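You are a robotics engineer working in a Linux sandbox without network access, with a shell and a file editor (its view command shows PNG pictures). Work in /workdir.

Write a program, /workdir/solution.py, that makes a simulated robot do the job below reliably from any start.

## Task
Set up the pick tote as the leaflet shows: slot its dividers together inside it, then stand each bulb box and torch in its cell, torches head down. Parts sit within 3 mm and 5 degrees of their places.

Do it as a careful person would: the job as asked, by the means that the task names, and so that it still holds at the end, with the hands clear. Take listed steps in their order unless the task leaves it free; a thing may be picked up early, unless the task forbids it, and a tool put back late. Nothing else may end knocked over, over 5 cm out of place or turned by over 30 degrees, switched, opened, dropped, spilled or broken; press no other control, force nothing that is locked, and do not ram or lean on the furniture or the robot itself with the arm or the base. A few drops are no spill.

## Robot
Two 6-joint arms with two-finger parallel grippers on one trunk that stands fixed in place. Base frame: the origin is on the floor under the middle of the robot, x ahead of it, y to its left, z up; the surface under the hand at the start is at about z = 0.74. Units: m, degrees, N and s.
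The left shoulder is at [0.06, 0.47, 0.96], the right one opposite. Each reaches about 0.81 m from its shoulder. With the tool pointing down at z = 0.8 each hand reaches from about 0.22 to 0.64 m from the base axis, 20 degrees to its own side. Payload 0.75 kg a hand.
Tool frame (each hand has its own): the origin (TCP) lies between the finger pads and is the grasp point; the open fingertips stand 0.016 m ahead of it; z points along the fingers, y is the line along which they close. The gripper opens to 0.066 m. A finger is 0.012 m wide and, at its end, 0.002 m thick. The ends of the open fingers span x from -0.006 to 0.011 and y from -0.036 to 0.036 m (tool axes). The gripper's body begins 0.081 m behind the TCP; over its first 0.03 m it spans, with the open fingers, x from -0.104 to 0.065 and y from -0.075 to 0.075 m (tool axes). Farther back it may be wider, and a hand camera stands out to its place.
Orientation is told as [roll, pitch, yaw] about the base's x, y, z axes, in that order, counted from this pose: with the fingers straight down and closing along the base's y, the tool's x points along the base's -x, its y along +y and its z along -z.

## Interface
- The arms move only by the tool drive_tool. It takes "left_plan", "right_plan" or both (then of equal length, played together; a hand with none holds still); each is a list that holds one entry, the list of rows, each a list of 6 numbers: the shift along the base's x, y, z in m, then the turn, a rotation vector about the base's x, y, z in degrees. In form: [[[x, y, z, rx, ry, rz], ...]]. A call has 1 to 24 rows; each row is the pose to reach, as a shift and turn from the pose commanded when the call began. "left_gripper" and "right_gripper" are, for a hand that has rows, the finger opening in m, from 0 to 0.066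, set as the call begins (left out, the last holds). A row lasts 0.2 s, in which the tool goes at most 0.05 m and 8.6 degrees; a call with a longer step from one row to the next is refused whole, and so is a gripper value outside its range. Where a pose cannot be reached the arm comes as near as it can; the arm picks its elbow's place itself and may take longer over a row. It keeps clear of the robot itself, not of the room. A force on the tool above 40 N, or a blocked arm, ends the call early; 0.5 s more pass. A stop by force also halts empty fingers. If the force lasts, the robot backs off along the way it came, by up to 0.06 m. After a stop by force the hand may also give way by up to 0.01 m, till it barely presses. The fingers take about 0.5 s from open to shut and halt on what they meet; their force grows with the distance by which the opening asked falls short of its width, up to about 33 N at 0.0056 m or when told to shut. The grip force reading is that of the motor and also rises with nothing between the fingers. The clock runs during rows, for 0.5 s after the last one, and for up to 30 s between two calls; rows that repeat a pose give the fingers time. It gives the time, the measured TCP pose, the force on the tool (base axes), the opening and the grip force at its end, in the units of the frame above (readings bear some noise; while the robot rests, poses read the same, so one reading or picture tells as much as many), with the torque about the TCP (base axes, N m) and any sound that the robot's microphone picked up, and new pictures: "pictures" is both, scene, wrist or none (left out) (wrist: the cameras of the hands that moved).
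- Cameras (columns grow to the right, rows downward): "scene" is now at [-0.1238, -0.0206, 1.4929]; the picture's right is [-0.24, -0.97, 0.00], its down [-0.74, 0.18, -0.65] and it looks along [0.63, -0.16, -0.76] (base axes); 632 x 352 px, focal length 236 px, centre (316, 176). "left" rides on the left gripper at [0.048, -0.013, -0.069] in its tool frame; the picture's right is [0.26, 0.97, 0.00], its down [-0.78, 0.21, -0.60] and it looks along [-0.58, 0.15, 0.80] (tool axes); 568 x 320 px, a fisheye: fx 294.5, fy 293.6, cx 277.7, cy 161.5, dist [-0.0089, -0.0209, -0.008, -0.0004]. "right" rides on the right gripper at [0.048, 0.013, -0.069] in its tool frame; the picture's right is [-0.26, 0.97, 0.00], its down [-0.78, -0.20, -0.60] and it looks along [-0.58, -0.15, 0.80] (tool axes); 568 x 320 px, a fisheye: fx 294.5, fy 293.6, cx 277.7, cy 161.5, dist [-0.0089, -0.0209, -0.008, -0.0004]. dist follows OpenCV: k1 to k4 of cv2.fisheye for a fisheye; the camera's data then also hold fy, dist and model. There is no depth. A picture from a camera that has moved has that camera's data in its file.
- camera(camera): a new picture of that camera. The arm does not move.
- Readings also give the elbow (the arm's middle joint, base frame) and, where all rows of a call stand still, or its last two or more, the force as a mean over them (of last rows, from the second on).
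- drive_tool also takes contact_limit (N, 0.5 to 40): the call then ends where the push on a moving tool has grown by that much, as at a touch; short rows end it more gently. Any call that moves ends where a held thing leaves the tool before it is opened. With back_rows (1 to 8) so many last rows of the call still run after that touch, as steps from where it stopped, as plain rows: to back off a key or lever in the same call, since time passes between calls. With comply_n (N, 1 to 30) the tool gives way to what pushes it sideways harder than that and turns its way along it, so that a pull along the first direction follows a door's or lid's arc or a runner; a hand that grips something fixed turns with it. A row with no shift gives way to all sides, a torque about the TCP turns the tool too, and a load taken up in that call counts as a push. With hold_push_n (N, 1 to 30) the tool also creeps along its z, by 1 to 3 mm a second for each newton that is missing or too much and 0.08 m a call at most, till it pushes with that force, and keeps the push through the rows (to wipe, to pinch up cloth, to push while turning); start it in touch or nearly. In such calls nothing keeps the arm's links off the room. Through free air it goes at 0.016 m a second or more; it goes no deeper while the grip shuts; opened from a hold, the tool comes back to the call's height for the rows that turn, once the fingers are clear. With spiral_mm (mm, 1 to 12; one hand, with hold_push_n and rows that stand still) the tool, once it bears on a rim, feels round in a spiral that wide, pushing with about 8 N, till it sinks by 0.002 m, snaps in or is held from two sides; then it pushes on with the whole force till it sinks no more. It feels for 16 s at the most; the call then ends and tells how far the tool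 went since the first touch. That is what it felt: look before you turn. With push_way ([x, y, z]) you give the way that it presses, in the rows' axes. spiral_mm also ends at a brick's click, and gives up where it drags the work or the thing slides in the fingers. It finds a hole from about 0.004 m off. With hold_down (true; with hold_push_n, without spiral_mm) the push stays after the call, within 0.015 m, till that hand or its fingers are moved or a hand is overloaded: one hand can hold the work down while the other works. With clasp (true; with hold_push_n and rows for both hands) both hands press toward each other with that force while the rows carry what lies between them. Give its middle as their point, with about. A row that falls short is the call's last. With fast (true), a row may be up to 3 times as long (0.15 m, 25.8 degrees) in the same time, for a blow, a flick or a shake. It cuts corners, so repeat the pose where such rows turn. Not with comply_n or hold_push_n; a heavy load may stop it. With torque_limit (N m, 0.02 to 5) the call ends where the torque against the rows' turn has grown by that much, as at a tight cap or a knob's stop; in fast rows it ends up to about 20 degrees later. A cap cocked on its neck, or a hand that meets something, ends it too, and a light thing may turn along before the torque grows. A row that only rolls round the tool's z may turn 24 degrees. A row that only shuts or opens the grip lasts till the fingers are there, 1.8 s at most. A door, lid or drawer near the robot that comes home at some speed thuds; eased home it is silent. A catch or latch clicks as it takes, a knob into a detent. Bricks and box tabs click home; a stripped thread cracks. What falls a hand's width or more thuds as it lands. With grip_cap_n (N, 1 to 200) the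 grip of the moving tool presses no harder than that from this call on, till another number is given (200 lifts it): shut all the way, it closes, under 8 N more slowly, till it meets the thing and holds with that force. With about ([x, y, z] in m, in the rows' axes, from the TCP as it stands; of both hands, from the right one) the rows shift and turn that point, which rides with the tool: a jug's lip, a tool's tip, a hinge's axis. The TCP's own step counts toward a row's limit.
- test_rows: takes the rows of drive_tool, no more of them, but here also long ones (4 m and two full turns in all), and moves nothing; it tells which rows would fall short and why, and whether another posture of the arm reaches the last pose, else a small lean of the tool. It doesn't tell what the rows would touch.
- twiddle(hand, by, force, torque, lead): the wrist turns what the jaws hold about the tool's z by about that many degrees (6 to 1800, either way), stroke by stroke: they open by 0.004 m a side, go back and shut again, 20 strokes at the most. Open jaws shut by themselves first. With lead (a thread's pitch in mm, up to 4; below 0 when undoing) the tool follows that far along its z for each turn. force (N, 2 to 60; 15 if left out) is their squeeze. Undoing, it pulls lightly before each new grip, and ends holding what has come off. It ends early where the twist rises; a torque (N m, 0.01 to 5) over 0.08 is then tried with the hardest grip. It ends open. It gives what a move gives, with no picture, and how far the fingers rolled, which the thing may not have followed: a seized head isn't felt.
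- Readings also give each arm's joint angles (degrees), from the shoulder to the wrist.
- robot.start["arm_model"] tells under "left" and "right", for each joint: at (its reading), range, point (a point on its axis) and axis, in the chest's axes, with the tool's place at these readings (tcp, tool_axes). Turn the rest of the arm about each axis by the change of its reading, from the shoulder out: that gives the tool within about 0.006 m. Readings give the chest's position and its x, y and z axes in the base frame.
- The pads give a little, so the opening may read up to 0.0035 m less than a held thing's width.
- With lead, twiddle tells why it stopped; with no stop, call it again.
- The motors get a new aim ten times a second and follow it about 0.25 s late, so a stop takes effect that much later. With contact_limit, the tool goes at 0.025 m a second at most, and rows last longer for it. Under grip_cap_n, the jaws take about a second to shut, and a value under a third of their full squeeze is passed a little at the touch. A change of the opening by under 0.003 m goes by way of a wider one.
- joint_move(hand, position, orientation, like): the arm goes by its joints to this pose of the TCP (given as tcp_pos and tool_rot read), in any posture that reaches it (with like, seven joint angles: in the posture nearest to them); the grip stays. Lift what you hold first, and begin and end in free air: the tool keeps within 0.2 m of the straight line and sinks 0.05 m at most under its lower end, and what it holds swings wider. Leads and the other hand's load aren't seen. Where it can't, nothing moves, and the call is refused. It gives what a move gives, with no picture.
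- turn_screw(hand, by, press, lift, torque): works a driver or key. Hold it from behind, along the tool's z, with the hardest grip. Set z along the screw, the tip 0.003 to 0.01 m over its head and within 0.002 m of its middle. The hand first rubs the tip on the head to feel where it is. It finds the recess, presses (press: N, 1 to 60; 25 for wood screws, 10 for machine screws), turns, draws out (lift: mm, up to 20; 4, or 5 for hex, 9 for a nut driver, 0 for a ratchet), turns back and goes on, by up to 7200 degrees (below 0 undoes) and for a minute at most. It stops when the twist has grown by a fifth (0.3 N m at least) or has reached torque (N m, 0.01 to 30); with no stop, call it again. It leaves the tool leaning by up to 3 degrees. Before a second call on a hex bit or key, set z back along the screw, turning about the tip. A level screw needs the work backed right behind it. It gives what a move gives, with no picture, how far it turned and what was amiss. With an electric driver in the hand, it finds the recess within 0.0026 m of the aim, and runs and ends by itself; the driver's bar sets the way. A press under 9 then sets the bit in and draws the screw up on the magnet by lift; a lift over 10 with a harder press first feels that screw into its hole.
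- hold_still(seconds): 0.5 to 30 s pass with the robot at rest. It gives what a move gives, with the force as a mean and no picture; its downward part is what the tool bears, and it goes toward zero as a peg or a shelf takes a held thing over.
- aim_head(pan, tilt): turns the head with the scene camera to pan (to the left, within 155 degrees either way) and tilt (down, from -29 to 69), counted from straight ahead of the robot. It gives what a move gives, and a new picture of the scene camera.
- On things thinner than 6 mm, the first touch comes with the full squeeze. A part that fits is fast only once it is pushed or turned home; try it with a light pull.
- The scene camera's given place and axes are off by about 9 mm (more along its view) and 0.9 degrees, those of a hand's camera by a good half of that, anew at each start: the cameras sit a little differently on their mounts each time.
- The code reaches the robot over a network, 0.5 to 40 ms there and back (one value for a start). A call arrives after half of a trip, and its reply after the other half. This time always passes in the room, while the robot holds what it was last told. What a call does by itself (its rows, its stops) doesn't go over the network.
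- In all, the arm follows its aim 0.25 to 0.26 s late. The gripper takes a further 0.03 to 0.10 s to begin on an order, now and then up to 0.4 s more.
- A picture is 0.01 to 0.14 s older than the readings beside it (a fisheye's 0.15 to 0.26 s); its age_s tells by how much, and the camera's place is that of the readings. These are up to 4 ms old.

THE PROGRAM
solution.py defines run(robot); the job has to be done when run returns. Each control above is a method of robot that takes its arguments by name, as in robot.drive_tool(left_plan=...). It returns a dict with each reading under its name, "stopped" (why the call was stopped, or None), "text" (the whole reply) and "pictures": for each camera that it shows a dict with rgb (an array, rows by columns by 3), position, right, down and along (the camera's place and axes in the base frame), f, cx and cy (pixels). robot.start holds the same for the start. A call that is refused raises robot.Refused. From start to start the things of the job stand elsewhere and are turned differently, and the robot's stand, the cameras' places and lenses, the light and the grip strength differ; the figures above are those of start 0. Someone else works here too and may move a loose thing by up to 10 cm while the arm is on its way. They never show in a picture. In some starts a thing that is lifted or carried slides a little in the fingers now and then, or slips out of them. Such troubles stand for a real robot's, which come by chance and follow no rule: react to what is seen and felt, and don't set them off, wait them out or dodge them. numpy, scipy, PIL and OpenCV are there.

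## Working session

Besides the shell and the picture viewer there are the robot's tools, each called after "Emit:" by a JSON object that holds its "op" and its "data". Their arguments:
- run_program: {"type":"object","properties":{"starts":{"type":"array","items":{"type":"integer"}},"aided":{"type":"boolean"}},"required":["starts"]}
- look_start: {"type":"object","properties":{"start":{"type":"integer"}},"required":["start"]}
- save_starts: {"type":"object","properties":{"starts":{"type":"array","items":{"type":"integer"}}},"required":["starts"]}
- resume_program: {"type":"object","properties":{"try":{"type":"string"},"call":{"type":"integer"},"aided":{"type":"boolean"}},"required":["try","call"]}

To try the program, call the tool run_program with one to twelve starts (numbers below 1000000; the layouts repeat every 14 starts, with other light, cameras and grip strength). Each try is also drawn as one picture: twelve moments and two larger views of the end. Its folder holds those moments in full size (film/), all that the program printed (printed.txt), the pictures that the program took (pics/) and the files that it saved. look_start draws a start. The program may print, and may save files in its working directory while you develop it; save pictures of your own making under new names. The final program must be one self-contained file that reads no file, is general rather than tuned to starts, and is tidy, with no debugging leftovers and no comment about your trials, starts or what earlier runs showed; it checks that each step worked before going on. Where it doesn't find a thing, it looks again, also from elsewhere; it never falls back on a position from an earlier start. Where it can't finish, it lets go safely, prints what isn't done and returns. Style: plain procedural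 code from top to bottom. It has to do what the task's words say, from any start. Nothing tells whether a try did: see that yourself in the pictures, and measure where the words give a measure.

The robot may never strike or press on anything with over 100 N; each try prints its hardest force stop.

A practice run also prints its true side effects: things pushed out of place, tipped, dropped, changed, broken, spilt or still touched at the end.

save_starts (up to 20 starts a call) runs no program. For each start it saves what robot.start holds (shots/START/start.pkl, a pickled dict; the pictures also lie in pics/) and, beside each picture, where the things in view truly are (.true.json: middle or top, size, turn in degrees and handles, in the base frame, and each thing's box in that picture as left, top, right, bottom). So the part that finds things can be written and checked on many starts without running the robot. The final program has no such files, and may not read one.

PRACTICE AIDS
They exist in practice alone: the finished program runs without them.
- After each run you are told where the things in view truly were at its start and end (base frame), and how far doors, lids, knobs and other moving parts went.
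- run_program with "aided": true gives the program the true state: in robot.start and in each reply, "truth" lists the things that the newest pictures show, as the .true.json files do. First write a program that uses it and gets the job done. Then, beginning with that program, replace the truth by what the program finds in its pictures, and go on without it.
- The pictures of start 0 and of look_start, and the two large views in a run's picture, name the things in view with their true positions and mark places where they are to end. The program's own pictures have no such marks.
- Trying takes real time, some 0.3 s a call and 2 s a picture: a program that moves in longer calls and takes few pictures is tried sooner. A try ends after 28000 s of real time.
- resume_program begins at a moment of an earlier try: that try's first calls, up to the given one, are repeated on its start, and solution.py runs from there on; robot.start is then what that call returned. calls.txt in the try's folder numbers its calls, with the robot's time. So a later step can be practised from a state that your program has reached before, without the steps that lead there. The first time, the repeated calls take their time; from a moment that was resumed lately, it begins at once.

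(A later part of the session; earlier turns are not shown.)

View /workdir/view/a.png

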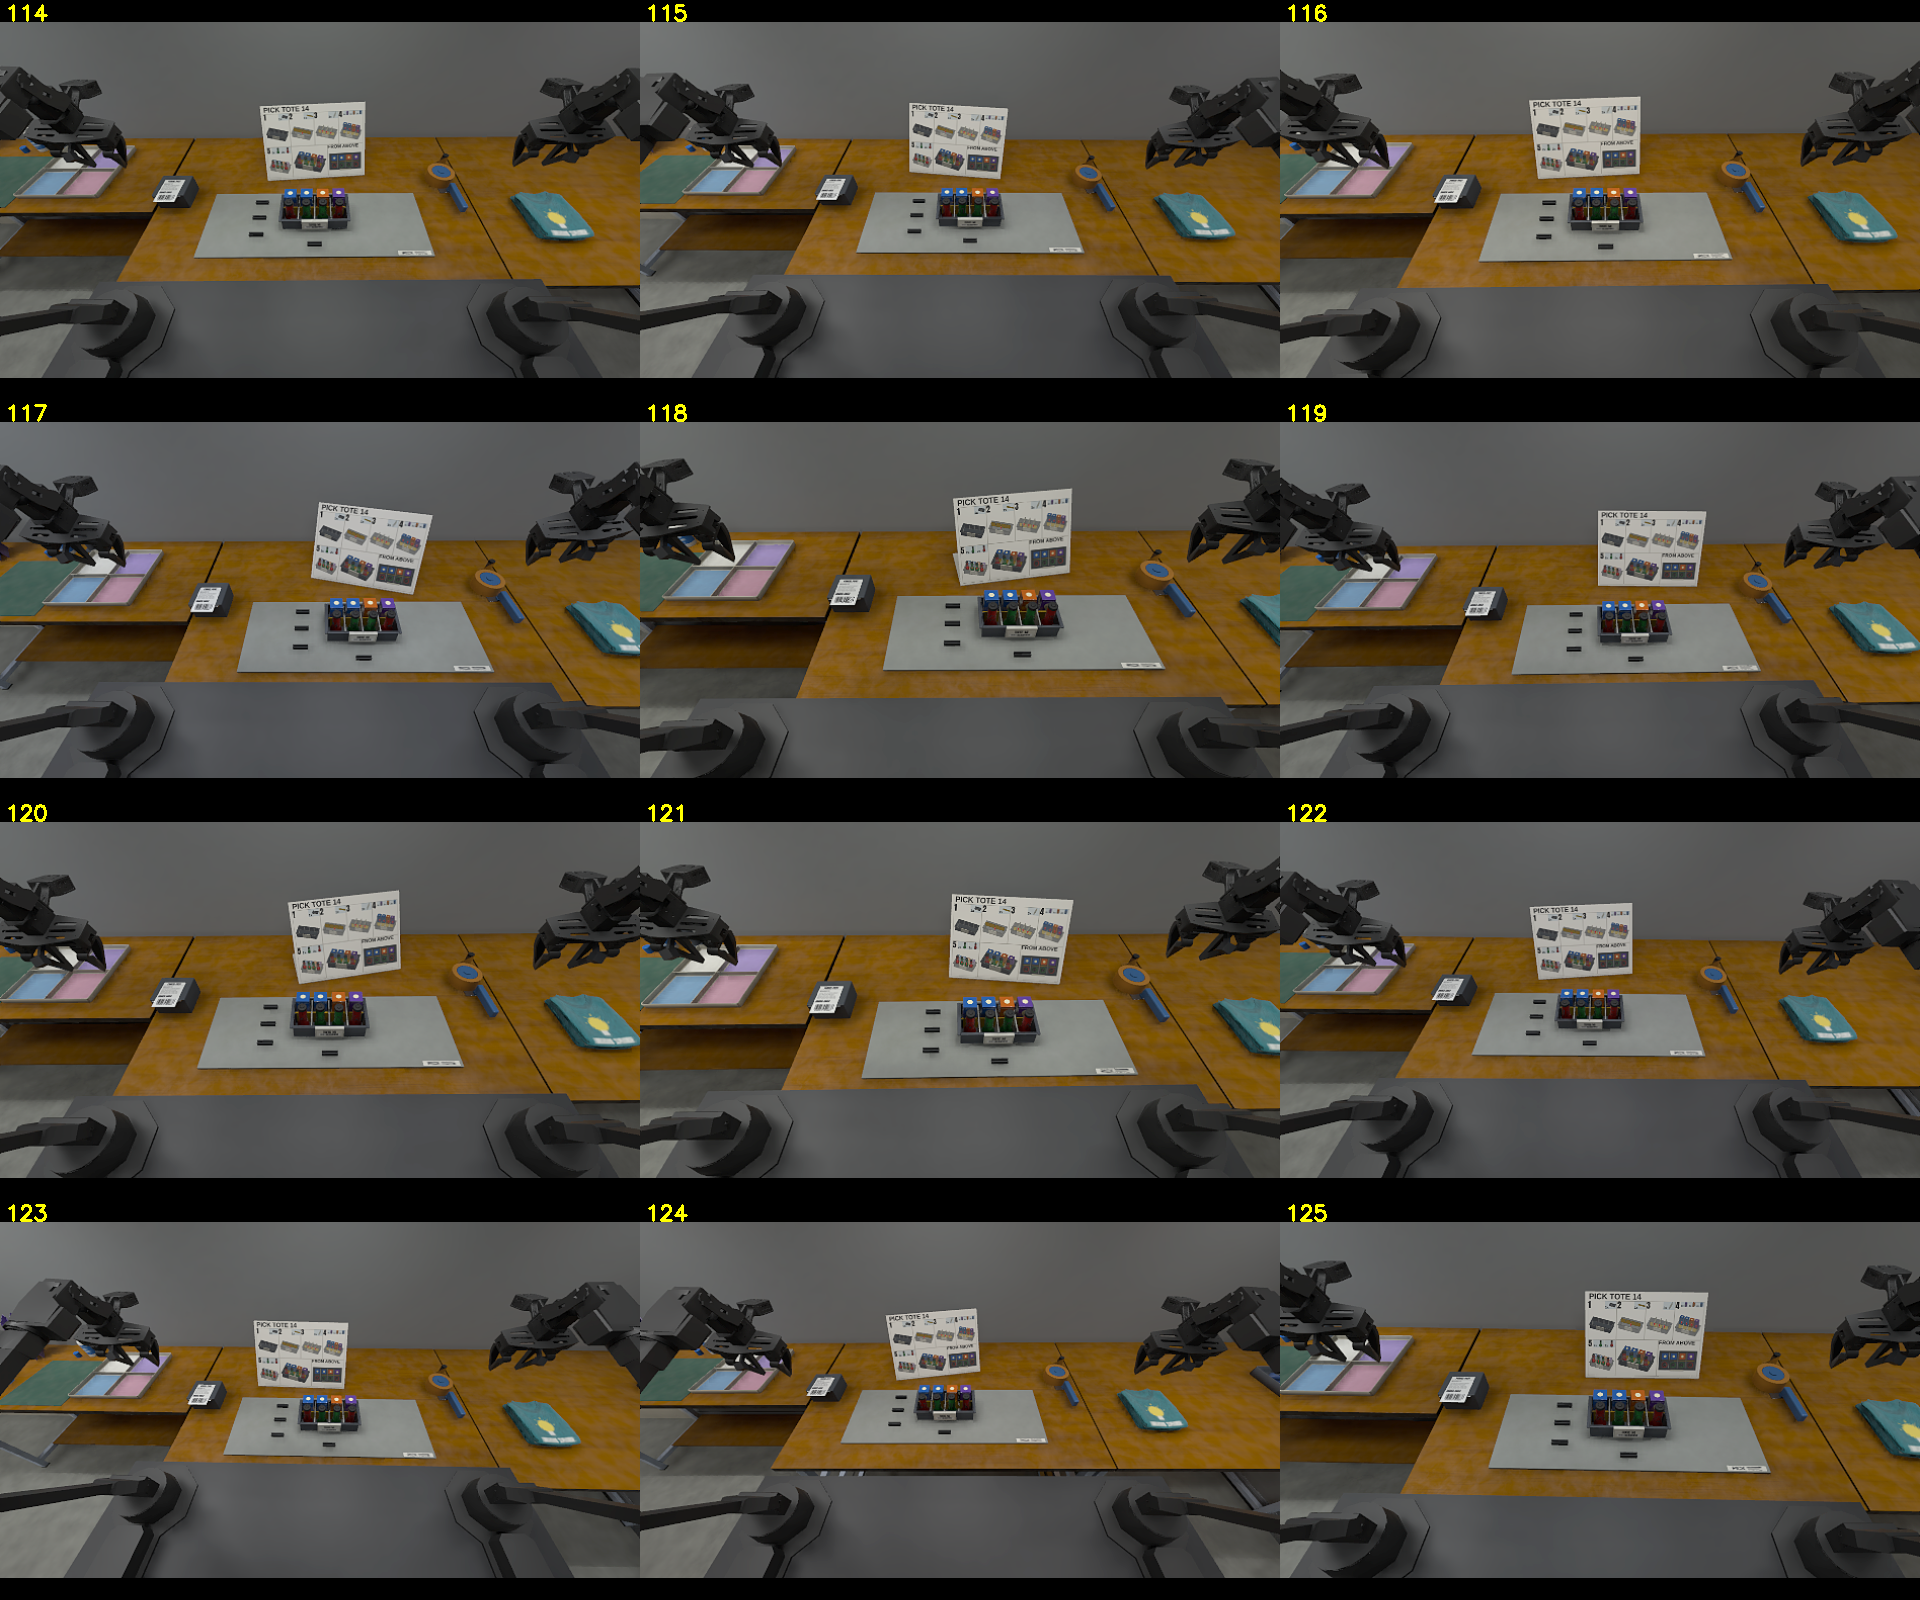

